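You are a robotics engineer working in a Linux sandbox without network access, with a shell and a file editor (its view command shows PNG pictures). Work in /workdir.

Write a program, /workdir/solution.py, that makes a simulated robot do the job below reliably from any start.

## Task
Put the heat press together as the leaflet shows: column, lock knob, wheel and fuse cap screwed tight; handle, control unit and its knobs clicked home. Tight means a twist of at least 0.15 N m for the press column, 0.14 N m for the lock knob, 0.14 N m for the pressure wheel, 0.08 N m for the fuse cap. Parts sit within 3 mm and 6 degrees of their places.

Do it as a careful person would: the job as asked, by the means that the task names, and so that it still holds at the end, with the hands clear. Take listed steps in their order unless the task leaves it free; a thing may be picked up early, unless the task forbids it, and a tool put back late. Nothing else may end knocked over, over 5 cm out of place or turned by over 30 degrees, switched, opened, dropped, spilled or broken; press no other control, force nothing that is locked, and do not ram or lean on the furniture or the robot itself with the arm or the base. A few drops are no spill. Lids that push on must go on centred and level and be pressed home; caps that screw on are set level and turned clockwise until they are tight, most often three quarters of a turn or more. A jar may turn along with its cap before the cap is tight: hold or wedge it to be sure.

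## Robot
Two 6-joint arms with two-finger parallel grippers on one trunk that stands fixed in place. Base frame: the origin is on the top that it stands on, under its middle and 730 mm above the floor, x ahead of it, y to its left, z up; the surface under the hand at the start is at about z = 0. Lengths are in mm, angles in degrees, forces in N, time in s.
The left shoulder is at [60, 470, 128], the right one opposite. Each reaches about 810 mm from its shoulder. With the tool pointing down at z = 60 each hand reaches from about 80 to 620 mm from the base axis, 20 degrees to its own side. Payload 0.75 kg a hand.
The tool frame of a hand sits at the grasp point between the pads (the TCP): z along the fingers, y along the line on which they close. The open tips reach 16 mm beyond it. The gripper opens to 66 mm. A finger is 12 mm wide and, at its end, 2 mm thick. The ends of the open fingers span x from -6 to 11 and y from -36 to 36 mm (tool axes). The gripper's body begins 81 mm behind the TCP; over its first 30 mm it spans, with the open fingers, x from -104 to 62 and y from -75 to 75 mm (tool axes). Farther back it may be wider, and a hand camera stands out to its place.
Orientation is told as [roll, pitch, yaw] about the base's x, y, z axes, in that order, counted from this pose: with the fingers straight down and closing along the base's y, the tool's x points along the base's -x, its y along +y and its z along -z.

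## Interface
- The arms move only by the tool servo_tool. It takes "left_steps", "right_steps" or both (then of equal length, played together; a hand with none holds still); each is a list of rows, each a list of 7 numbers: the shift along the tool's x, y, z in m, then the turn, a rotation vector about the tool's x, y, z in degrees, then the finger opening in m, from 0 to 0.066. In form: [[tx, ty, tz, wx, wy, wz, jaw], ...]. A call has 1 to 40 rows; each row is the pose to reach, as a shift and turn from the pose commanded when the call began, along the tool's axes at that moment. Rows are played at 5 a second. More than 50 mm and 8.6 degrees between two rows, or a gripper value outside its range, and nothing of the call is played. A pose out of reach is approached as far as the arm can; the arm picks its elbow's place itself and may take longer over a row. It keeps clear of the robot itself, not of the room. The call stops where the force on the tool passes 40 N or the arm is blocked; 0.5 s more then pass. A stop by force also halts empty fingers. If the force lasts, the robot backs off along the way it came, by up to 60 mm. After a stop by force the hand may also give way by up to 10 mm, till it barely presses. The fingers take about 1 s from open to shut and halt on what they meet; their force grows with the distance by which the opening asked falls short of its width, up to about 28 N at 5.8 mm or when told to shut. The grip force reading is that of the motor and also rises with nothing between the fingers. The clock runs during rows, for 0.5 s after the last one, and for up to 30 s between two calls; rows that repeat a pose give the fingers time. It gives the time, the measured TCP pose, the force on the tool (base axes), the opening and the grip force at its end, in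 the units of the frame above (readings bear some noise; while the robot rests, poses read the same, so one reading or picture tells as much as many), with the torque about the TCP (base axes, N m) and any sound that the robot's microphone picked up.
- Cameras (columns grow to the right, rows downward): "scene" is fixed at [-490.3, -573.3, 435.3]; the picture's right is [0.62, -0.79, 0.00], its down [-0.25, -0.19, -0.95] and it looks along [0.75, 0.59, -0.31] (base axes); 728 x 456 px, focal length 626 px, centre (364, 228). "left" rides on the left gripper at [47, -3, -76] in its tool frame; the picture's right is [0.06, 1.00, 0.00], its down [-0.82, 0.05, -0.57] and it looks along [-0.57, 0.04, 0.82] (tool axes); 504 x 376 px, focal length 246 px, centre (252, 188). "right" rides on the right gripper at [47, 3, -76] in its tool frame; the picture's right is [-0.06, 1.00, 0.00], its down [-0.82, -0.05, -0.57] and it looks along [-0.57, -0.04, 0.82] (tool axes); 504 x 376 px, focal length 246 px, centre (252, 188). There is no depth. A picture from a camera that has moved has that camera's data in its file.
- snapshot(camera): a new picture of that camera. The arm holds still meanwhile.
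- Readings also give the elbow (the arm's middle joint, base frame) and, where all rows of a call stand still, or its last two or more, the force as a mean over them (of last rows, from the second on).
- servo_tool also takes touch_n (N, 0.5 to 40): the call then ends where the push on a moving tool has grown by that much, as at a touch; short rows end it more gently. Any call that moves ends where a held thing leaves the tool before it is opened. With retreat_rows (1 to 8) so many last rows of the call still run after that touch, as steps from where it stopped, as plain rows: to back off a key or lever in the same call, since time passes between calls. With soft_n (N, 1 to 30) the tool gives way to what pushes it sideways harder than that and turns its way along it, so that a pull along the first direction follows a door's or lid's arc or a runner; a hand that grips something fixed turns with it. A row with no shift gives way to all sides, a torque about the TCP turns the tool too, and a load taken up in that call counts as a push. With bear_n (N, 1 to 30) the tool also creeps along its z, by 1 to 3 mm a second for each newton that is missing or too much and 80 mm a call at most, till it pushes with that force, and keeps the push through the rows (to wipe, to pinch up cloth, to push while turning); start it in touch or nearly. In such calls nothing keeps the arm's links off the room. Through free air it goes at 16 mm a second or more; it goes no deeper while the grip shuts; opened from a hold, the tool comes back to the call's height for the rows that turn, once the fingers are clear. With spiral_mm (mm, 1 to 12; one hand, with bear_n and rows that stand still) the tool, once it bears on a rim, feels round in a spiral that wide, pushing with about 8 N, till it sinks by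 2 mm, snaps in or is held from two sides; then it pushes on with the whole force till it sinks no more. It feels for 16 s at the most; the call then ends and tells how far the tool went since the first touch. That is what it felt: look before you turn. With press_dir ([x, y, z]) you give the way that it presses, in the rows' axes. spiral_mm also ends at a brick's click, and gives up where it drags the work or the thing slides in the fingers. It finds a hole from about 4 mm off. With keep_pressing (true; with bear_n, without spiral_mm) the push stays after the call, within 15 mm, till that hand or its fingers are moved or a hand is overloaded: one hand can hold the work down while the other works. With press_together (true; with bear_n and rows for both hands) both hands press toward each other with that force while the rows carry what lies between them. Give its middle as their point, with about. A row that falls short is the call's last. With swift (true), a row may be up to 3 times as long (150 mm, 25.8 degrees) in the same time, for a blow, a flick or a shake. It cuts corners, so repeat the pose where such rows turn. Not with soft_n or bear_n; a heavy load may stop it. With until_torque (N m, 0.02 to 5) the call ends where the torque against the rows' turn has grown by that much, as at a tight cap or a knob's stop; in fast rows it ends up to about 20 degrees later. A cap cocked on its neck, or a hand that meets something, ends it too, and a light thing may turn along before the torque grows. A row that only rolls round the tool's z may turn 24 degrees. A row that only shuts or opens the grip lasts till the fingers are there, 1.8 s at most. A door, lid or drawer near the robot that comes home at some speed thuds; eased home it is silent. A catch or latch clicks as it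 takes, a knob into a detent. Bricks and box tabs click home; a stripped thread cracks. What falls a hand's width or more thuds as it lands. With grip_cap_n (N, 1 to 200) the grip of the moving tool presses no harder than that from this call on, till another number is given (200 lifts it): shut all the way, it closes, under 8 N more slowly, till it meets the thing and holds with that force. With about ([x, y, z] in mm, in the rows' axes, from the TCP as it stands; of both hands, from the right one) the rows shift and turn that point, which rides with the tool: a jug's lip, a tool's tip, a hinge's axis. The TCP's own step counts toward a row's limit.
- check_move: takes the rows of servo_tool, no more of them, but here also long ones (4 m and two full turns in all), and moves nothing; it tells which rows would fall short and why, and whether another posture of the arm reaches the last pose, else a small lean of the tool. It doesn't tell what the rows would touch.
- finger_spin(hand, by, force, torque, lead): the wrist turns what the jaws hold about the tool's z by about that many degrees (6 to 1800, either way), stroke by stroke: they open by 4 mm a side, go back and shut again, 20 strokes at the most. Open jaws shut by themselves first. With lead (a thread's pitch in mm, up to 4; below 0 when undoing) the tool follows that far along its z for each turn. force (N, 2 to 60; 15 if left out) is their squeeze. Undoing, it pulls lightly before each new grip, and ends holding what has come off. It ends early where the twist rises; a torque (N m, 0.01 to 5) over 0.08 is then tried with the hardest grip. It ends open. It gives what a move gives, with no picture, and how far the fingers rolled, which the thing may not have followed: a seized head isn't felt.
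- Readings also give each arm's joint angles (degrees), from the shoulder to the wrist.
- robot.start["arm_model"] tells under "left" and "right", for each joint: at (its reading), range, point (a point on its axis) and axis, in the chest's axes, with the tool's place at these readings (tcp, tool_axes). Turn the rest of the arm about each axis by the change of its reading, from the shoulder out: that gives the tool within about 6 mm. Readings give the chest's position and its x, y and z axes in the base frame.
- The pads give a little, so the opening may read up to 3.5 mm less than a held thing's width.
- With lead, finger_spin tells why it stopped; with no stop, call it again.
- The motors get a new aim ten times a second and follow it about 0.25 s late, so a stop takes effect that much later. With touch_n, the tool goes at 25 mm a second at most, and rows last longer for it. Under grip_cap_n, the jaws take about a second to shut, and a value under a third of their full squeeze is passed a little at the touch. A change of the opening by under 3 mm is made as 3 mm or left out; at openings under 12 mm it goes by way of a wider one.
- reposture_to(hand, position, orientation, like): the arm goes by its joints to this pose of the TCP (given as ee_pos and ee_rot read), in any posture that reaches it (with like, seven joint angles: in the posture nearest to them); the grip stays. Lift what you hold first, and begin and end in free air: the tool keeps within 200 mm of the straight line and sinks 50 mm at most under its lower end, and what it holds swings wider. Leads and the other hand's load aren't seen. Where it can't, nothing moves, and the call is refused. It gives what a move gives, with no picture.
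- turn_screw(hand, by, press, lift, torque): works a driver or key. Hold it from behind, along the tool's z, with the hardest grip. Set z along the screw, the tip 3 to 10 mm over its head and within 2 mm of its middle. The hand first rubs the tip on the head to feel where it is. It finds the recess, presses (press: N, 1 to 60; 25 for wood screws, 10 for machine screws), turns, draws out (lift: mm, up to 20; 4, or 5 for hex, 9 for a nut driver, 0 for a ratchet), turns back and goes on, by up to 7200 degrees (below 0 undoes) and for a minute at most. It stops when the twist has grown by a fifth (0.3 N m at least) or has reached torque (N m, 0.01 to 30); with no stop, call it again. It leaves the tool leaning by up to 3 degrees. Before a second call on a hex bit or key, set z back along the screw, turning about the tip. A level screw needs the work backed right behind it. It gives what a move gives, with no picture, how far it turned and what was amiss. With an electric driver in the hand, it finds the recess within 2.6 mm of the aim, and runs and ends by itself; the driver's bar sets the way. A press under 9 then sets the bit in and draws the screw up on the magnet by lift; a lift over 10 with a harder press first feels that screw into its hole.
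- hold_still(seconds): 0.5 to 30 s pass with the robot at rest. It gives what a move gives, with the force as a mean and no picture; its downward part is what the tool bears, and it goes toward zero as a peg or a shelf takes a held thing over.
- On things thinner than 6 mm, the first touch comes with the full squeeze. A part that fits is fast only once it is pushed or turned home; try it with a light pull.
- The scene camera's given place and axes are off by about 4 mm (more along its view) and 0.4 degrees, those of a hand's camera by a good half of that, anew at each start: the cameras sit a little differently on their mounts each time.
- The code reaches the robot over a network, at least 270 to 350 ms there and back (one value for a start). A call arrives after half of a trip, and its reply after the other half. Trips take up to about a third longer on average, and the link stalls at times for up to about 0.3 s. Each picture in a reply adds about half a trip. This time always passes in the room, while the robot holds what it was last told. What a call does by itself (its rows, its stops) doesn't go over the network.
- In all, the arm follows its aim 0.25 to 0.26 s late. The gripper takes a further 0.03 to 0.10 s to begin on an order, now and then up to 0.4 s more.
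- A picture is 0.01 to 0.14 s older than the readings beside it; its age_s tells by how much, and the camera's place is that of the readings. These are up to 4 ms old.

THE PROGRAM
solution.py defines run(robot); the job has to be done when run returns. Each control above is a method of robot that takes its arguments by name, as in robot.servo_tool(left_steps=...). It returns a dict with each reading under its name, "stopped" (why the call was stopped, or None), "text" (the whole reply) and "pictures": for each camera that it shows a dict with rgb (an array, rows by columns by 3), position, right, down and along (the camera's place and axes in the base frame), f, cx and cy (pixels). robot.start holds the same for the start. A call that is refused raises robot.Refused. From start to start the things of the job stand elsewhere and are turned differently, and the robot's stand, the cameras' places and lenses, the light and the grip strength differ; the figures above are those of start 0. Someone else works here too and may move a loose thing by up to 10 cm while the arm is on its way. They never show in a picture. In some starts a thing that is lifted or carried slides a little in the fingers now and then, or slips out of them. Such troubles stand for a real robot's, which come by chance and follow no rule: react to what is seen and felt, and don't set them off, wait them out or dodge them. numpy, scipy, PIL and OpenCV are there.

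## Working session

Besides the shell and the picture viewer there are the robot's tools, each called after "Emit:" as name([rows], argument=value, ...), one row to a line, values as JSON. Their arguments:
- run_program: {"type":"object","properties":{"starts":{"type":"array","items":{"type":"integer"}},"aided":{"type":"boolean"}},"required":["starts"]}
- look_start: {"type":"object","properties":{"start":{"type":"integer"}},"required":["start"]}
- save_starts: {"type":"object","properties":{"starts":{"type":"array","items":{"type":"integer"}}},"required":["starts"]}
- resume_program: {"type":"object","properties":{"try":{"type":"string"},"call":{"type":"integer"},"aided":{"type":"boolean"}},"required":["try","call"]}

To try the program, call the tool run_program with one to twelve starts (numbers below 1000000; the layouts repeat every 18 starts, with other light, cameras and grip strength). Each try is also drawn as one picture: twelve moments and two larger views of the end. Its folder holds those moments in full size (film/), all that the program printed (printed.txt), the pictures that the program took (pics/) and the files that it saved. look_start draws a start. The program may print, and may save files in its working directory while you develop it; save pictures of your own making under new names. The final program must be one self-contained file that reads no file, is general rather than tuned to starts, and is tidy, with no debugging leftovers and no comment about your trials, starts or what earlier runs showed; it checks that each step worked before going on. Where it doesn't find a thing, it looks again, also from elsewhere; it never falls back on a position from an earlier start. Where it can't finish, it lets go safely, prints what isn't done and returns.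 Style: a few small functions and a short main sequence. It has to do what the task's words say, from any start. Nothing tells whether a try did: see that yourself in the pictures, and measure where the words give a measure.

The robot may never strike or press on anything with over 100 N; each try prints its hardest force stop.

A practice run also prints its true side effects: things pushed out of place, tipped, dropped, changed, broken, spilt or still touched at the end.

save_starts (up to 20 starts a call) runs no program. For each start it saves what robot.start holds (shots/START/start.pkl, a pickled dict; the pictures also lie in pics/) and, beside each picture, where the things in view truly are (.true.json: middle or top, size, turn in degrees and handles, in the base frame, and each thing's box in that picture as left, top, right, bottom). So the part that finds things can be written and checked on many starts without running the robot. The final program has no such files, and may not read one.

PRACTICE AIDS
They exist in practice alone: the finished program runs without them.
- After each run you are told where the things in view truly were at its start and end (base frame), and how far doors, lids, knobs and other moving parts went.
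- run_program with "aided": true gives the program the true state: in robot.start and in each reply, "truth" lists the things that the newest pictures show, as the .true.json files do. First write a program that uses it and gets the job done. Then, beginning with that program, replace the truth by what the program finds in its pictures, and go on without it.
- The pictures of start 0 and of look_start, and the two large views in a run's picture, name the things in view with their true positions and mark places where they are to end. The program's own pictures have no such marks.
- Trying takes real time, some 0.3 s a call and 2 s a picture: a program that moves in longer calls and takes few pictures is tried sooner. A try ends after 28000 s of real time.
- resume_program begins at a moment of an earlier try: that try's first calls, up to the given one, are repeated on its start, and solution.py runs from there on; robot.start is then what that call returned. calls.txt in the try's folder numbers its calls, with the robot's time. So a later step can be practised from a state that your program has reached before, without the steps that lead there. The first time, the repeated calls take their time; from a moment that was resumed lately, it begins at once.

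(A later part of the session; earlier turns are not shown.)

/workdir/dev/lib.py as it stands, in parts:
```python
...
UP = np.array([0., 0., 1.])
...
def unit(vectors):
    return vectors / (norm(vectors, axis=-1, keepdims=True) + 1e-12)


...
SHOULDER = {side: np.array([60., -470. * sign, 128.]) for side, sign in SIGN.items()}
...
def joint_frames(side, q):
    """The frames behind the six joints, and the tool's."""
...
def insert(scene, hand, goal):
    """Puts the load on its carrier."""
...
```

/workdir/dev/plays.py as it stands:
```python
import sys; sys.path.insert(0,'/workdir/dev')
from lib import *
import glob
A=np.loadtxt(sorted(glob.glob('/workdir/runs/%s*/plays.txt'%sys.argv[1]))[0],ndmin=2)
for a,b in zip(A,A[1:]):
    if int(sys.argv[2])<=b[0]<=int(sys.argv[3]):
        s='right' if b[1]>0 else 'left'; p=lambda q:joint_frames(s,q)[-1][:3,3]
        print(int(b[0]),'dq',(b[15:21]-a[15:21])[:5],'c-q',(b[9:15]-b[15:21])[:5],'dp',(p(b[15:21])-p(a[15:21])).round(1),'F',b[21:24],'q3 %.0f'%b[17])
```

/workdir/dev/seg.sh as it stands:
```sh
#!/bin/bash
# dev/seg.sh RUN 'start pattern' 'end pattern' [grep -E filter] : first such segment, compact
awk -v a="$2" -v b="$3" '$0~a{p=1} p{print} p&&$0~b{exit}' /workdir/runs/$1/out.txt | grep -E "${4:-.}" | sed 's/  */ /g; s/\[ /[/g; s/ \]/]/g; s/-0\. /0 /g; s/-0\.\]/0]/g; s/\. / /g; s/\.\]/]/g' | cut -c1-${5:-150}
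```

```bash
cd /workdir; python3 dev/plays.py 032_start19 368 393 | sed 's/  */ /g'; echo;  python3 dev/plays.py 032_start35 373 397 | sed 's/  */ /g'; dev/seg.sh 032_start35 '##### press arm' ' 410 ' 'load|settle'
```

```text
368 dq [ 45.78 4.14 -34.85 0.1 31.08] c-q [ 0.25 -3.29 0.35 -0.11 -0.6 ] dp [ -92. -331.7 144.2] F [ 13.3 -14. 1.5] q3 64
370 dq [-0.96 -2.55 5.59 2.25 -5.87] c-q [-0.13 -3.24 0.47 0.16 -0.5 ] dp [-0.7 0.6 -8.5] F [ 12.6 -13. 1.6] q3 69
371 dq [ 0.08 -0.11 -0.2 -0.16 0.79] c-q [-0.07 -1.31 -0.37 0.14 -0.37] dp [-1.6 1.5 1.9] F [-4.5 2.9 -4.8] q3 69
372 dq [ 0.01 0. -0.2 -0.2 0.09] c-q [-0. -1.42 -0.38 0.17 -0.23] dp [0.7 0.2 1. ] F [-7.5 7. -9.6] q3 69
373 dq [-0.02 0.02 -0.08 0.06 0.15] c-q [ 0.02 -1.43 -0.49 0.1 -0.16] dp [-0.2 0.1 0.3] F [-2.5 2.8 -5. ] q3 69
374 dq [ 0.01 0.02 -0.13 0.19 -0.15] c-q [-0. -1.44 -0.45 -0.05 0.09] dp [ 0.2 -1.2 0.5] F [-0.9 0. -4.9] q3 69
375 dq [ 0.01 -0.04 -0.1 -0.43 0.57] c-q [-0.01 -1.38 -0.47 0.37 -0.34] dp [-0.2 2.2 0.8] F [-7.8 6.6 -9.4] q3 69
376 dq [-0.08 -0.04 -0.07 0.53 -0.01] c-q [ 0.08 -1.37 -0.5 -0.19 -0.22] dp [-0.7 -1. 0.8] F [ -7.3 6.3 -10.1] q3 69
377 dq [ 0.03 0.11 -0.17 -0.03 -0.16] c-q [-0.03 -1.53 -0.4 0.02 0.03] dp [ 0.8 -1. -0. ] F [-1. 0. -5.9] q3 68
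378 dq [ 0. -0.02 0.03 -0.27 0.31] c-q [ 0. -1.39 -0.6 0.22 -0.1 ] dp [-0.2 1.5 -0. ] F [ 3.1 -2.7 -1. ] q3 68
379 dq [ 0.07 1.82 -0.04 0.05 0.02] c-q [-0.07 -0.6 -0.53 0. -0.02] dp [ 1. -2. -14.4] F [-9.2 8.7 -7.3] q3 68
381 dq [ 1.24 0.03 1.1 -2.48 -1.19] c-q [ 0.04 -2.88 0.15 -0.13 -0.48] dp [-0.8 -1.1 -6.1] F [ 13.2 -12.3 -0.4] q3 69
384 dq [-1.04 -2.15 3.12 2.52 -3.27] c-q [-0.42 -2.95 0.21 0.31 -0.65] dp [-1.6 1. 1.1] F [ 12.1 -12.5 -1.3] q3 73
385 dq [-0.04 -0.03 -0. -0.5 0.02] c-q [ 0.04 -1.38 -0.57 0.02 -0.04] dp [1.4 1.5 0.2] F [-2.5 3.4 -6.7] q3 73
386 dq [ 0.02 0.93 -0.09 -0.06 -0.06] c-q [-0.02 -0.22 -0.49 0.1 0.06] dp [ 1. -0.9 -7. ] F [-1.5 2.2 0.7] q3 73
388 dq [ 0.67 0.63 0.07 -1.94 0.2 ] c-q [ 0.41 0.09 0.48 -0.14 -0.93] dp [ 0.6 1.3 -5.5] F [-2.1 5.5 14.6] q3 73
390 dq [ 0.02 -0.08 -0.13 -0.12 0.05] c-q [ 0.09 -3.1 -0.6 -0.06 -0.18] dp [ 0.4 -0. 1.3] F [ 1.7 -2.1 -9. ] q3 72
391 dq [ 0.03 -0.51 -0.05 0. 0.07] c-q [ 0.05 -3.04 -0.55 -0.06 -0.25] dp [-0.5 0.1 4.4] F [ 4.8 -5.2 -7.3] q3 72
393 dq [ 1.24 1.66 -4.1 -2.6 4.82] c-q [ 0.33 -0.42 -1.07 -0.28 0.29] dp [-0.9 -0.4 8.5] F [-10.3 11.5 -8.1] q3 68

373 dq [ 43.16 5.25 -36.74 -0.23 30.85] c-q [ 0.15 -2.76 -0.97 0.12 -0.05] dp [-154.4 -302. 144.1] F [ 12.6 -18.8 2.3] q3 60
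375 dq [ 0.59 1.82 -1.8 -1.06 1.83] c-q [ 0.25 -0.46 -1.29 -0.28 0.25] dp [-0.4 -1.8 -6. ] F [ -9.5 16.7 -10.6] q3 59
376 dq [ 0.03 0.03 0.55 0.18 -1.04] c-q [-0.02 -1.56 -1.11 -0.09 0.73] dp [ 0.3 -2.1 -3.1] F [ 0.4 -2.8 -3.7] q3 59
377 dq [ 0.01 -0.03 0.01 0.02 0.24] c-q [ 0. -1.5 -0.58 -0.16 -0.06] dp [-0.6 0.7 0.2] F [ 3.1 -7.5 1.2] q3 59
378 dq [-0.01 0.01 0.11 -0.08 -0.46] c-q [ 0.02 -1.54 -0.67 -0.1 0.39] dp [ 1. -0.9 -0.6] F [ 3.4 -6.2 -0.1] q3 59
379 dq [-0.03 -0. 0. 0.04 0.44] c-q [ 0.04 -1.53 -0.57 -0.08 -0.16] dp [-0.7 1.4 0. ] F [-4.1 8.7 -8.2] q3 59
380 dq [ 0.02 -0.05 0.18 0.02 -0.44] c-q [-0.01 -1.48 -0.74 -0.05 0.28] dp [ 0.3 -0.9 -0.5] F [-2.8 4.5 -6.8] q3 59
381 dq [ 0.02 0.55 0.21 -0.09 -0.26] c-q [-0.01 -0.38 -0.78 0.05 0.3 ] dp [ 0.5 -0.6 -5.8] F [-3.1 5.8 -2.8] q3 60
383 dq [-0.46 -1.84 4.93 0.86 -5.01] c-q [-0.19 -3.4 0.07 0.39 -0.3 ] dp [ 0.4 1.1 -10.1] F [ 10.9 -18.2 0.5] q3 65
386 dq [ 0.42 1.31 -3.23 -1.07 3.55] c-q [ 0.19 -0.54 -0.98 -0.04 0.33] dp [-0. 0.3 5.8] F [-9.2 16.5 -9.6] q3 61
387 dq [ 0.04 0.03 -0.08 0.24 0.26] c-q [-0.03 -1.56 -0.48 -0.02 -0.17] dp [-1.3 -0.1 0.2] F [-4. 5.2 -6.2] q3 61
388 dq [-0.03 -0.05 0.06 -0.02 -0.23] c-q [ 0.04 -1.49 -0.62 -0.1 0.14] dp [ 0.6 -0.3 0.1] F [-2.6 6.3 -6.3] q3 61
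389 dq [-0.02 1.02 -0.12 0.08 -0.02] c-q [ 0.03 -0.24 -0.45 -0.12 0.07] dp [ 0.6 -1.1 -8.1] F [-2.4 4.9 1.2] q3 61
390 dq [ 0.02 0.07 -0.05 -0.04 0.08] c-q [ 0.01 -0.18 -0.4 -0.08 -0.01] dp [-0.1 0. -0.3] F [-1.7 0.7 2.4] q3 61
392 dq [-0.56 -3.43 6.9 1.31 -7.04] c-q [-0.12 -2.19 -0.06 -0.01 -0.34] dp [-1.1 2.1 -6.9] F [ 8.7 -15.4 5.2] q3 68
394 dq [ 0. -0.13 0.12 -0.06 -0.12] c-q [-0.08 -3.19 -0.75 0.04 0.04] dp [0.1 0.2 0.5] F [ 3.9 -5.6 -7.3] q3 68
395 dq [ 0.01 -0.61 0.06 -0. 0. ] c-q [-0.09 -3.07 -0.81 0.04 0.03] dp [-0.4 0.5 4.8] F [ 5.4 -9.9 -4.5] q3 68
397 dq [-0.34 -1.19 1.24 0.81 -1.77] c-q [-0.11 -3.08 -0.31 0.25 -0.16] dp [ 0.5 -0.6 3.8] F [ 9.8 -15.9 -0.3] q3 69
 settle 1.2 0.0
 settle 0.9 0.6
 372 load press arm q0.96 n251 d[0.1 0.3 -0.1 -0.4 0.1 0.3] err [-5.2 -4.5 0.7] tilt 1/1.4
 374 load press arm q0.97 n205 d[0 0 0 -0.1 0.1 0] err [-5.7 -4.2 0.7] tilt 1/0.5
 settle 1.4 0.7 0.7 1.0 0.8 0.3
 382 load press arm q0.97 n204 d[0 0 0 0 0 0] err [-5.3 -3.5 1.2] tilt 3/2.6
 384 load press arm q0.97 n206 d[0 0 0 -0.1 0 0] err [-5.2 -4.2 0.8] tilt 1/0.5
 385 load press arm q0.96 n206 d[0 0 0 0 0 0] err [-5.2 -4.1 0.9] tilt 1/0.5
 settle 1.0 0.6 0.2
 391 load press arm q0.97 n203 d[0 0 0 0 0 0] err [-5.3 -3.5 0.5] tilt 3/3.2
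 393 load press arm q0.96 n201 d[1 -0.1 0 0.1 -5.8 -0.3] err [-5.1 -3.8 0.5] tilt 5/5.2
 396 load press arm q0.97 n201 d[0 0 0 0.1 -0.1 0] err [-5.3 -4 0.7] tilt 5/4.7
 settle 1.0 0.1
 403 load press arm q0.98 n205 d[0 0 0 0.1 -0.1 0] err [-5.7 -3.3 0.7] tilt 3/3.2
 405 load press arm q0.95 n201 d[1.1 0 0 0 -6.3 0] err [-5.8 -4.1 0.5] tilt 5/5.2
 410 load press arm q0.95 n203 d[0 0 0 0.1 0 0] err [-5.8 -3.9 0.6] tilt 5/4.4
```

```bash
cd /workdir; cat > /tmp/t2.py <<'E'
import sys; sys.path.insert(0,'/workdir/dev')
from lib import *
import glob
for f in sorted(glob.glob('/workdir/runs/032*/plays.txt')):
    A=np.loadtxt(f); R={'dip':[],'more':[]}; L=[]
    for a,b in zip(A,A[1:]):
        if a[1]!=b[1] or b[0]-a[0]>2: continue
        s='right' if b[1]>0 else 'left'; p=lambda q:joint_frames(s,q)[-1][:3,3]
        qa,qb,ca,cb=a[15:21],b[15:21],a[9:15],b[9:15]; dc=cb-ca; o=np.array([0,2,3,4,5])
        rad=unit((p(qb)-SHOULDER[s])*[1,1,0]); B=np.array([rad,np.cross(UP,rad),UP])
        q2=qa.copy(); q2[1]=qb[1]; e=B@(p(qb)-p(q2))
        if b[23]<6 and dc[1]>.1 and np.abs(dc[o]).max()<1e-3: R['more'].append(e)
        elif b[23]<6 and dc[1]>.8 and abs(cb[0]-qa[0])<.03 and abs(cb[5]-qa[5])<.03: R['dip'].append(e)
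    print(f.split('/')[-2],*['%s n%d mean %s sd %s'%(k,len(v),np.mean(v,0),np.std(v,0)) for k,v in R.items()])
E
python3 /tmp/t2.py
```

```text
032_start10 dip n28 mean [-0.16  0.17 -0.41] sd [0.88 0.8  1.1 ] more n10 mean [ 0.04 -0.08  0.6 ] sd [0.46 0.35 1.4 ]
032_start19 dip n107 mean [-0.16 -0.    3.  ] sd [1.08 0.94 8.78] more n19 mean [0.12 0.02 0.56] sd [0.41 0.27 0.86]
032_start20 dip n74 mean [-0.17  0.18  0.4 ] sd [1.11 0.82 5.66] more n9 mean [-0.07 -0.08  0.18] sd [0.54 0.22 0.7 ]
032_start32 dip n80 mean [-0.11 -0.06  1.3 ] sd [0.82 0.59 6.84] more n31 mean [-0.04 -0.15  0.25] sd [0.35 0.3  1.06]
032_start35 dip n99 mean [ 0.14  0.09 -0.22] sd [0.99 0.69 1.23] more n44 mean [-0.11 -0.01  0.07] sd [0.38 0.25 0.46]
032_start4 dip n15 mean [-0.59  0.02 -0.4 ] sd [1.1  0.71 0.79] more n3 mean [0.36 0.04 0.58] sd [0.25 0.07 0.27]
```

```bash
cd /workdir; dev/seg.sh 032_start10 '##### silicone' 'TROUBLE' . 170 | grep -v "see base"; grep -E "seated.*pad" runs/032_start10/out.txt | cut -c1-150; echo; dev/seg.sh 032_start4 '##### lower platen' 'TROUBLE 362' . 170 | grep -v "see base" | cut -c1-130 | head -42
```

```text
##### silicone pad left cost 28 lean 10 True
 249 see silicone pad q0.99 n142 d[0 -0.5 -0.4 0 0 0] err [-10.4 -1.8 0.6] tilt 0/0.0
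 settle 1.6 1.1 0.4
 256 see silicone pad q0.96 n165 d[0.3 -0.2 0.2 0 -0.1 0] err [-10.4 -1.8 0.6] tilt 0/0.0
 at grasp [-0.63 0.67 0.52 -0.24 0.45 -0.79]
 width 47.6
 261 see lower platen q0.00 n0 d[0 0 0 0 0 0] err [-6.3 -1.4 -3.5] tilt 0/0.0
 settle 1.8 0.7 1.5 0.3
 dipped to 5.3/-2.5 [0.57 -0.35 5.35]
 peck 0 stuck at 5.3 [0.57 -0.35 5.35] [2.5 -3.9 10.3]
 269 see lower platen q0.00 n0 d[0 0 0 0 0 0] err [-6.3 -1.4 -3.5] tilt 0/0.0
 dipped to 2.7/-0.7 [-0.71 0.6 2.67]
 peck 1 stuck at 2.7 [-1.12 0.22 2.67] [-13.8 15 7]
 274 see lower platen q0.00 n0 d[0 0 0 0 0 0] err [-6.3 -1.4 -3.5] tilt 0/0.0
 settle 2.7 1.7 1.0 0.2
 dipped to 2.6/-3.3 [-0.44 -0.73 2.64]
 peck 2 stuck at 2.6 [-0.38 0.04 2.64] [-10.1 12.2 8]
 282 see lower platen q0.00 n0 d[0 0 0 0 0 0] err [-6.3 -1.4 -3.5] tilt 0/0.0
 settle 1.9 1.2 0.2
 dipped to 2.7/-3.4 [0.47 -0.18 2.69]
 peck 3 stuck at 2.7 [1.05 -0.94 2.69] [-0.2 -0.3 10.3]
 290 see lower platen q0.00 n0 d[0 0 0 0 0 0] err [-6.3 -1.4 -3.5] tilt 0/0.0
 settle 2.1 0.5 0.3
 dipped to 2.9/-3.3 [0.48 0.28 2.88]
 peck 4 stuck at 2.9 [-0.61 0.47 2.88] [-1.5 2.4 11]
 297 see lower platen q0.00 n0 d[0 0 0 0 0 0] err [-6.3 -1.4 -3.5] tilt 0/0.0
 settle 1.4 0.4 0.3
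 dipped to 1.9/-3.1 [1.42 0.08 1.86]
 peck 5 stuck at 1.9 [2.46 0.74 1.86] [-4.1 5.1 7.4]
 306 see lower platen q0.83 n68 d[-0.3 0 0 0.1 0 0] err [-5.4 -1.9 -3.6] tilt 0/0.1
 306 see silicone pad q0.96 n128 d[-1.7 -2 5.3 1.1 -0.1 0.1] err [-7.7 -1.7 0.4] tilt 4/1.8
 309 see lower platen q0.84 n76 d[0.1 3.5 0.7 -0.3 0.1 0.2] err [-4.4 -2.3 -2.9] tilt 0/0.1
 309 see silicone pad q0.95 n130 d[1.4 -2.2 0.5 0.4 0.2 0.1] err [-8 -2.4 -0.3] tilt 4/2.1
 seated? True [-0.96 -0.4 4.5 2.06 0.43 0.34] silicone pad [419.0, 26.0, 64.0] yaw 99.0 tilt 4 z [56.0, 71.0] TRUE miss [3 1 2]
!!!!! TROUBLE 309 the silicone pad does not sit in its place
   seated? True [-0.96 -0.4   4.5   2.06  0.43  0.34] silicone pad [419.0, 26.0, 64.0] yaw 99.0 tilt 4 z [56.0, 71.0] TRUE miss [3. 1. 2.]
   seated? True [ 0.06 -0.14  4.49  2.13 -0.   -0.09] silicone pad [420.0, 25.0, 64.0] yaw 99.0 tilt 4 z [56.0, 71.0] TRUE miss [4. 0. 2.]
   seated? True [ 0.12  0.42  4.07  2.16 -0.01 -0.18] silicone pad [421.0, 25.0, 64.0] yaw 99.0 tilt 4 z [56.0, 71.0] TRUE miss [5. 1. 2.]
   seated? True [-0.44 -0.67  3.65  1.95 -0.21 -0.14] silicone pad [419.0, 25.0, 64.0] yaw 99.0 tilt 4 z [56.0, 71.0] TRUE miss [3. 0. 2.]
   seated? True [-1.42  0.44  3.95  2.21 -0.61  2.75] silicone pad [421.0, 26.0, 64.0] yaw 102.0 tilt 4 z [56.0, 71.0] TRUE miss [5. 1. 2.]

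##### lower platen left cost 353 lean 0 True
 254 see lower platen q0.80 n163 d[1.2 0.3 -0.3 0 -0.2 -0.2] err [-5.6 -0.4 -0.2] tilt 0/0.2
 settle 1.2 0.5
 259 see lower platen q0.79 n189 d[0 -0.1 -0.5 0.1 -0.2 -0.2] err [-5.6 -0.4 -0.3] tilt 0/0.3
 at grasp [-0.64 -0.4 -2.52 0.13 0.16 -0.45]
 width 55.9
 SLID 0.7951807228915663 0.9820359281437125
 262 load lower platen q0.98 n166 d[-0.2 1.7 -2.6 0.4 0.2 -0.1] err [-3.9 -0.7 -1.8] tilt 0/0.7
 SLID 0.5562130177514792 0.9523809523809523
 264 load lower platen q0.95 n167 d[-2.6 -1.3 2.9 0.1 -1.3 0.1] err [-8.5 -2.8 0.7] tilt 1/1.1
 settle 0.5 0.2
 dipped to 8.8/2.5 [1.03 -0.43 8.83]
 peck 0 stuck at 8.8 [1 -0.39 8.79] [-8.4 7.7 8.3]
 271 load lower platen q0.85 n167 d[-0.2 0.1 0.1 0.2 0.8 0] err [-9 -1.2 0.9] tilt 1/1.1
 settle 0.7 1.1 0.1
 dipped to 8.7/2.8 [-0.13 -0.49 8.75]
 peck 1 stuck at 8.7 [-0.56 -0.82 8.71] [-0.1 0.8 13.5]
 282 load lower platen q0.89 n167 d[-0.1 0 0 0 0.3 -0.1] err [-8.5 -1.7 0.7] tilt 1/1.0
 dipped to 5.1/2.7 [1.26 0.21 5.06]
 peck 2 stuck at 4.7 [1.79 0.33 4.7] [6 -4.1 20.1]
 SLID 0.3515151515151515 0.8181818181818182
 292 load lower platen q0.82 n153 d[-2 0 2 -0.1 9.7 -0.1] err [-8.8 -0.7 2.5] tilt 8/8.7
 settle 1.6 0.7 1.1 1.0 1.3 0.5 1.5 1.3
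 dipped to 9.7/-1.3 [2.59 -0.02 9.72]
 peck 3 stuck at 9.7 [3.14 -0.74 9.68] [-9.4 9.7 9.1]
 305 load lower platen q0.94 n153 d[-0.2 0.2 0 -0.2 0.8 -0.3] err [-9.1 -0.8 1.7] tilt 1/1.5
 settle 2.9 0.7 0.7 0.8 0.3
 dipped to 5.7/3.7 [1.62 0.7 5.67]
 peck 4 stuck at 4.8 [2.26 0.44 4.72] [2.3 -3.6 18.8]
 SLID 0.1337579617834395 0.855072463768116
 318 load lower platen q0.86 n137 d[-2.7 -0.4 1.1 -0.2 9.8 0.4] err [-9.1 -1.4 2.3] tilt 9/8.5
 settle 1.7 1.3 1.4 1.6 0.4 1.6 1.5 0.4
 dipped to 4.4/-1.2 [2.99 0.49 4.36]
 peck 5 stuck at 4.4 [4 1.19 4.33] [0.2 -0.3 9]
 SLID 0.291970802919708 0.8842975206611571
 332 load lower platen q0.88 n120 d[-2.2 0 1.1 -0.1 9.2 0.1] err [-10.5 -1.7 2] tilt 9/8.6
 settle 2.5 1.5 1.7 1.7 1.5 1.8 2.6 2.8
 dipped to 4.1/-1.6 [4.68 2.49 4.06]
 peck 6 stuck at 4.1 [4.3 1.22 4.02] [-0.7 0 10.9]
 347 see lower platen q0.48 n156 d[-1.5 -0.9 -0.8 0.3 0.3 0.5] err [-10.7 -0.9 0] tilt 10/0.9
 349 see lower platen q0.59 n138 d[-0.5 -0.1 1.1 0.5 0.9 1.2] err [-11 -1 0.9] tilt 10/1.8
 351 see lower platen q0.33 n140 d[0.3 0.5 1.4 0 0.5 -0.2] err [-10.9 -1 0.9] tilt 10/1.8
```

```bash
cd /workdir && wc -l src/*
```

```text
  125 src/a_geom.py
   62 src/b_shape.py
  109 src/c_parts.py
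  209 src/d_fit.py
  219 src/e_hand.py
  114 src/f_scene.py
  242 src/g_plan.py
  238 src/h_work.py
  221 src/i_find.py
   93 src/j_main.py
 1632 total
```

```bash
cd /workdir && cat src/a_geom* src/b_shape* src/c_parts*
```

```text
"""Puts the heat press together in the order of its leaflet.

Lengths are in mm and angles in degrees; a pose is a 4 x 4 matrix. Every part is found in the
hand cameras' pictures by fitting its outline, and the same fits correct the arms' readings.
"""
from contextlib import suppress
from dataclasses import dataclass, field
from itertools import groupby, islice, product

import cv2
import numpy as np
from scipy.spatial.transform import Rotation

# ---------------------------------------------------------------- poses

RAD = np.pi / 180
UP = np.array([0., 0., 1.])
norm = np.linalg.norm


def rotation(vector):
    return cv2.Rodrigues(np.asarray(vector, float) * RAD)[0]


def rotation_vector(matrix):
    return Rotation.from_matrix(matrix[:3, :3]).as_rotvec(degrees=True)


def pose(place=(0, 0, 0), axes=np.eye(3)):
    result = np.eye(4)
    result[:3, :3], result[:3, 3] = axes, place
    return result


def shift(x=0., y=0., z=0.):
    return pose((x, y, z))


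def turn(x=0., y=0., z=0.):
    return pose(axes=rotation((x, y, z)))


def inverse(frame):
    return pose(-frame[:3, :3].T @ frame[:3, 3], frame[:3, :3].T)


def apply(frame, points):
    return np.asarray(points) @ frame[:3, :3].T + frame[:3, 3]


def from_twist(twist):
    return pose(twist[:3], rotation(twist[3:]))


def to_twist(frame):
    return np.r_[frame[:3, 3], rotation_vector(frame)]


def unit(vectors):
    return vectors / (norm(vectors, axis=-1, keepdims=True) + 1e-12)


def heading(vector):
    return np.arctan2(vector[1], vector[0]) / RAD


def angle_between(a, b):
    return np.arccos(np.clip(unit(a) @ unit(b), -1, 1)) / RAD


def spread(sigmas, frame=np.eye(4)):
    """Covariance of a twist of the frame, from deviations along and about the outer axes."""
    axes = np.kron(np.eye(2), frame[:3, :3])
    return axes.T @ np.diag(np.square(sigmas, dtype=float)) @ axes


# ---------------------------------------------------------------- kinematics

UPPER_ARM, UPPER_ARM_BEND, FOREARM, WRIST_TO_TCP = 305.85, 11.23, 300., 199.8
# The joints are kept off their stops, the straight elbow and the straight wrist.
JOINT_RANGE = np.array([[-170, -100, 20, -120, 8, -173], [170, 68, 176, 120, 125, 173]])
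SIGN = {"left": -1, "right": 1}
SHOULDER = {side: np.array([60., -470. * sign, 128.]) for side, sign in SIGN.items()}
TOOL_DOWN = turn(y=180)


def joint_frames(side, q):
    """The frames behind the six joints, and the tool's."""
    sign = SIGN[side]
    waist = pose(SHOULDER[side]) @ turn(z=sign * q[0])
    upper = waist @ turn(y=q[1] + UPPER_ARM_BEND)
    fore = upper @ shift(z=UPPER_ARM) @ turn(y=q[2] - UPPER_ARM_BEND)
    roll = fore @ shift(z=FOREARM) @ turn(z=sign * q[3])
    pitch = roll @ turn(y=q[4])
    spin = pitch @ turn(z=sign * q[5])
    return np.array([waist, upper, fore, roll, pitch, spin, spin @ shift(z=WRIST_TO_TCP)])


def joint_angles(side, tool):
    """The elbow-up posture for a tool pose; the elbow comes out straight if it is too far."""
    wrist = tool[:3, 3] - WRIST_TO_TCP * tool[:3, 2] - SHOULDER[side]
    span = norm(wrist)
    lean = np.arctan2(np.hypot(*wrist[:2]), wrist[2]) / RAD
    lift, drop = (np.arccos(min((a * a + span * span - b * b) / (2 * a * span), 1)) / RAD
                  for a, b in ((UPPER_ARM, FOREARM), (FOREARM, UPPER_ARM)))
    m = (rotation(UP * heading(wrist)) @ rotation((0, lean + drop, 0))).T @ tool[:3, :3]
    sign = SIGN[side]
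    return np.array([sign * heading(wrist), lean - lift - UPPER_ARM_BEND,
                     lift + drop + UPPER_ARM_BEND, sign * heading(m[:, 2]),
                     np.arccos(min(m[2, 2], 1)) / RAD, sign * heading((-m[2, 0], m[2, 1]))])


def within_range(q, margin=0):
    return bool(np.all(q > JOINT_RANGE[0] + margin) and np.all(q < JOINT_RANGE[1] - margin))


def comfortable(q):
    return within_range(q, np.array([7, 5, 15, 7, 7, 7]))


def read_pose(reply, side):
    axes = Rotation.from_euler("xyz", reply[side + "_ee_rot"], degrees=True).as_matrix()
    return pose(reply[side + "_ee_pos"], axes) @ TOOL_DOWN


# ---------------------------------------------------------------- shapes

COLOURS = {"pale": (190, 190, 190), "teal": (50, 135, 142), "black": (50, 50, 53),
           "hole": (20, 35, 38), "red": (190, 68, 60), "blue": (55, 92, 180),
           "orange": (225, 135, 55), "gold": (160, 130, 45), "wood": (185, 148, 100),
           "yellow": (225, 185, 70), "metal": (170, 170, 175), "white": (215, 212, 205)}
CIRCLE = 1.005 * np.array([(np.cos(a), np.sin(a)) for a in np.arange(24) * np.pi / 12]) / 2
SQUARE = np.array([(1, 1), (-1, 1), (-1, -1), (1, -1)]) / 2


@dataclass(eq=False)
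class Solid:
    """A convex solid between a lower and an upper outline."""
    colour: str
    lower: np.ndarray
    upper: np.ndarray

    def __post_init__(self):
        lower, upper, count = self.lower, self.upper, len(self.lower)
        next_lower, next_upper = np.roll(lower, -1, 0), np.roll(upper, -1, 0)
        sides = unit(np.cross(next_lower - lower, upper - lower))
        self.normals = np.vstack([sides, UP, -UP])
        self.offsets = np.r_[(sides * lower).sum(1), upper[0, 2], -lower[0, 2]]
        self.corners = np.vstack([lower, upper])
        self.centre = self.corners.mean(0)
        self.radius = norm(self.corners - self.centre, axis=1).max()
        up, sharp = np.tile(UP, (count, 1)), np.ones(count)
        # An edge is its two ends, the normals of its two faces and whether it is a crease.
        self.edges = np.c_[upper, next_upper, sides, up, sharp]
        if upper[0, 2] - lower[0, 2] > .5:
            self.edges = np.vstack([
                self.edges, np.c_[lower, next_lower, sides, -up, sharp],
                np.c_[lower, upper, sides, np.roll(sides, 1, 0), sharp * (count == 4)]])


def prism(colour, outline, z0, z1, at=(0, 0), top=None):
    rings = (outline, z0), (outline if top is None else top, z1)
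    return Solid(colour, *(np.c_[np.add(ring, at), np.full(len(ring), z)] for ring, z in rings))


def box(colour, length, width, z0, z1, at=(0, 0)):
    return prism(colour, SQUARE * (length, width), z0, z1, at)


def drum(colour, diameter, z0, z1, at=(0, 0), top=None):
    return prism(colour, CIRCLE * diameter, z0, z1, at, CIRCLE * (top or diameter))


def rim(colour, length, width, wall, z0, z1, at=(0, 0)):
    x, y = at
    return [solid for k in (-.5, .5) for solid in (
        box(colour, wall, width, z0, z1, (x + k * (length - wall), y)),
        box(colour, length, wall, z0, z1, (x, y + k * (width - wall))))]


def finger(side, opening):
    def outline(x0, x1, y0, y1):
        return (np.array([(x1, y1), (x0, y1), (x0, y0), (x1, y0)]) * (1, side))[::side]
    return prism("black", outline(-14.4, 17.4, 3.87, 19.2), -25, 14.25, (0, side * opening / 2),
                 top=outline(-.3, 9.7, -.06, 1.46))


# ---------------------------------------------------------------- the kit

@dataclass(eq=False)
class Part:
    """A part stands on z = 0 of its own frame and is gripped across its y."""
    name: str
    shape: list
    carrier: "Part" = None      # the part that gives it its place
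    seat: np.ndarray = None     # that place, in the carrier's frame
    entry: float = 0.           # how far above the seat it meets the carrier
    rest: float = 0.            # how far above the seat it is first let go
    width: float = 0.           # between the fingers
    hold: float = 0.            # height of the grip
    weight: float = 0.          # N
    squeeze: float = 200.       # N that the grip may have
    turns: int = 24             # in how many ways round its z it looks the same
    reversible: bool = False    # whether it is the same end for end
    pitch: float = 0.           # of its thread
    twist: float = 0.           # N m that make it tight
    pressed: bool = False
    stand: tuple = ()           # the wooden block that it comes in

    def __post_init__(self):
        self.corners = np.vstack([solid.corners for solid in self.shape])
        self.size = np.ptp(self.corners, axis=0)
        self.top = UP * self.corners[:, 2].max()
        edges = np.vstack([solid.edges for solid in self.shape])
        points = np.linspace(edges[:, :3], edges[:, 3:6], 30).reshape(-1, 3)
        self.cloud = points[np.unique(points // 6, axis=0, return_index=True)[1]]
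        self.opening = min(self.width + 10, 66)
        self.spins = [turn(z=360 * k / self.turns) for k in range(self.turns)]
        self.spins += [pose(self.top) @ turn(y=180) @ spin for spin in self.spins if self.reversible]


def dial(colour, x):
    return [drum(colour, 30.9, 46.6, 46.65, (x, 0)), drum("white", 25.1, 46.6, 46.7, (x, 0)),
            drum("metal", 5.9, 46.6, 56.5, (x, 0))]


ARM_OUTLINE = np.array([(75, 14.2), (66, 20), (-66, 20), (-75, 14.2)])
ARROW = np.array([(46.7, 0), (32.4, 8.2), (32.4, -8.2)])
BOSS, POST, SOCKET = (-40, 65), (-40, -45), (78.6, -10)
ARM_HOLES = np.array([(-55., 0, 0), (55., 0, 0)])       # for the head's square post and for the column
POST_TOP = 26.      # how far above its seat the press arm meets the square post

BASE = Part("base", [
    box("teal", 239.1, 209.2, 6.5, 12.4), drum("teal", 41.8, 12.4, 44.4, BOSS),
    drum("hole", 14.7, 44.4, 44.45, BOSS), box("teal", 69.2, 39.3, 12.4, 42.5, POST),
    box("metal", 49, 22.4, 42.5, 48.2, POST), *rim("black", 63.2, 117.5, 3, 12.4, 20, SOCKET)],
    turns=1)
COLUMN = Part("press column", [
    drum("metal", 14, 0, 12), drum("metal", 23.7, 12, 114), drum("metal", 23.7, 114, 118, top=8),
    drum("metal", 7.8, 118, 131.2)],
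    BASE, shift(*BOSS, 33.4), entry=11, rest=8, width=24, hold=100, weight=2, pitch=2, twist=.15,
    stand=(box("wood", 40.3, 40.3, -2, 11.8),))
TUBE = Part("spacer tube", [drum("black", 34.9, .5, 78.5), drum("hole", 24.7, 78.5, 78.55)],
            COLUMN, shift(z=11.6), entry=119, width=35, hold=62, weight=.7, reversible=True)
PLATEN = Part("lower platen", [box("metal", 119, 55.4, .5, 18.5)],
              BASE, shift(*POST, 40.6), entry=8.5, width=56, hold=12, weight=2, turns=2)
PAD = Part("silicone pad", [box("red", 112.9, 48.9, .7, 10.8)],
           PLATEN, shift(z=15.5), entry=3.5, width=49, hold=12, weight=.5, squeeze=8, turns=2)
HEAD = Part("heater head", [
    box("black", 114, 53.9, .7, 4), box("black", 111.7, 50.2, 4, 29), box("metal", 12, 12, 29, 82),
    drum("metal", 7, 82, 96.7), prism("yellow", ARROW, 29, 29.05), prism("yellow", -ARROW, 29, 29.05)],
    BASE, shift(*POST, 68), entry=8, width=12, hold=66, weight=2, turns=2)
SPRING = Part("coil spring", [drum("gold", 23.9, .7, 23)],
              HEAD, shift(z=30), entry=67, width=24, hold=14, reversible=True)
ARM = Part("press arm", [
    prism("teal", np.vstack([ARM_OUTLINE, -ARM_OUTLINE]), .5, 26), drum("hole", 10.1, 26, 26.05),
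    drum("hole", 24.3, 26, 26.05, (55, 0)), box("hole", 12.4, 12.4, 26, 26.05, (-55, 0))],
    BASE, shift(-40, 10, 124) @ turn(z=90), entry=41, width=40, hold=14, weight=2, turns=1)
WHEEL = Part("pressure wheel", [drum("orange", 18, 0, 7), drum("orange", 45.2, 7, 20.8)],
             ARM, shift(-55, 0, 26), entry=15, rest=5, width=46, hold=15, pitch=1.25, twist=.14)
LOCK = Part("lock knob", [drum("black", 18, 0, 7), drum("black", 31.3, 7, 21.2)],
            ARM, shift(55, 0, 26.5), entry=15, rest=7.5, width=32, hold=15, pitch=1.25, twist=.14)
ROD = Part("handle rod", [drum("metal", 9.8, 0, 84.5)],
           ARM, shift(z=8), entry=18, rest=1, width=10, hold=66, pressed=True, reversible=True,
           stand=(box("wood", 30.2, 30.2, 0, 20.4),))
GRIP = Part("handle grip", [
    drum("black", 23.5, 0, 20), drum("black", 23.5, 20, 40, top=26.6),
    drum("black", 26.6, 40, 45.6, top=19), drum("hole", 10.5, -.05, 0)],
    ROD, shift(z=65), entry=20, rest=1, width=24, hold=17, pressed=True)
UNIT = Part("control unit", [
    box("white", 110.4, 56.3, .5, 46.6), *dial("red", -36), *dial("blue", 2),
    drum("gold", 13.4, 46.6, 52, (38.1, 0)), drum("hole", 7.8, 52, 52.05, (38.1, 0))],
    BASE, shift(*SOCKET, 13) @ turn(z=90), entry=7.5, rest=1, width=56, hold=32, weight=1.5,
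    turns=1, pressed=True)
FUSE = Part("fuse", [drum("metal", 6, 0, 32)],
            UNIT, shift(38.1, 0, 22), entry=30, rest=24.5, width=6, hold=28, pressed=True,
            reversible=True, stand=(box("wood", 24.2, 24.2, 0, 12.4),))
TIME_KNOB = Part("time knob", [drum("blue", 21.5, .6, 15.4)],
                 UNIT, shift(2, 0, 47), entry=10, rest=1, width=22, hold=11, pressed=True)
HEAT_KNOB = Part("heat knob", [drum("red", 21.5, .6, 15.4)],
                 UNIT, shift(-36, 0, 47), entry=10, rest=1, width=22, hold=11, pressed=True)
CAP = Part("fuse cap", [drum("black", 20.4, .6, 13.4)],
           UNIT, shift(38.1, 0, 47), entry=8, rest=2, width=21, hold=10.5, pitch=1.25, twist=.08)
LEAFLET_ORDER = [COLUMN, TUBE, PLATEN, PAD, HEAD, SPRING, ARM, WHEEL, LOCK, ROD, GRIP, UNIT, FUSE,
                 TIME_KNOB, HEAT_KNOB, CAP]
TRAYS = [Part("tray", [box("pale", 320, 260, 0, 5), *rim("white", 320, 260, 4, 5, 22)], turns=2)
         for _ in range(2)]
PARTS = [BASE, *LEAFLET_ORDER, *TRAYS]

# What the hands keep away from: the wall and the robot's own feet, and the leaflet behind the base.
ROOM = [box("pale", 1200, 100, 0, 900, (300, -675)), drum("black", 110, 0, 700)] + [
    drum("black", diameter, 0, height, at[:2])
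    for at in SHOULDER.values() for diameter, height in ((220, 30), (130, 150))]
LEAFLET = [box("pale", 24, 500, 0, 34 * (k + 1), (531 + 24 * k, 0)) for k in range(8)]
```

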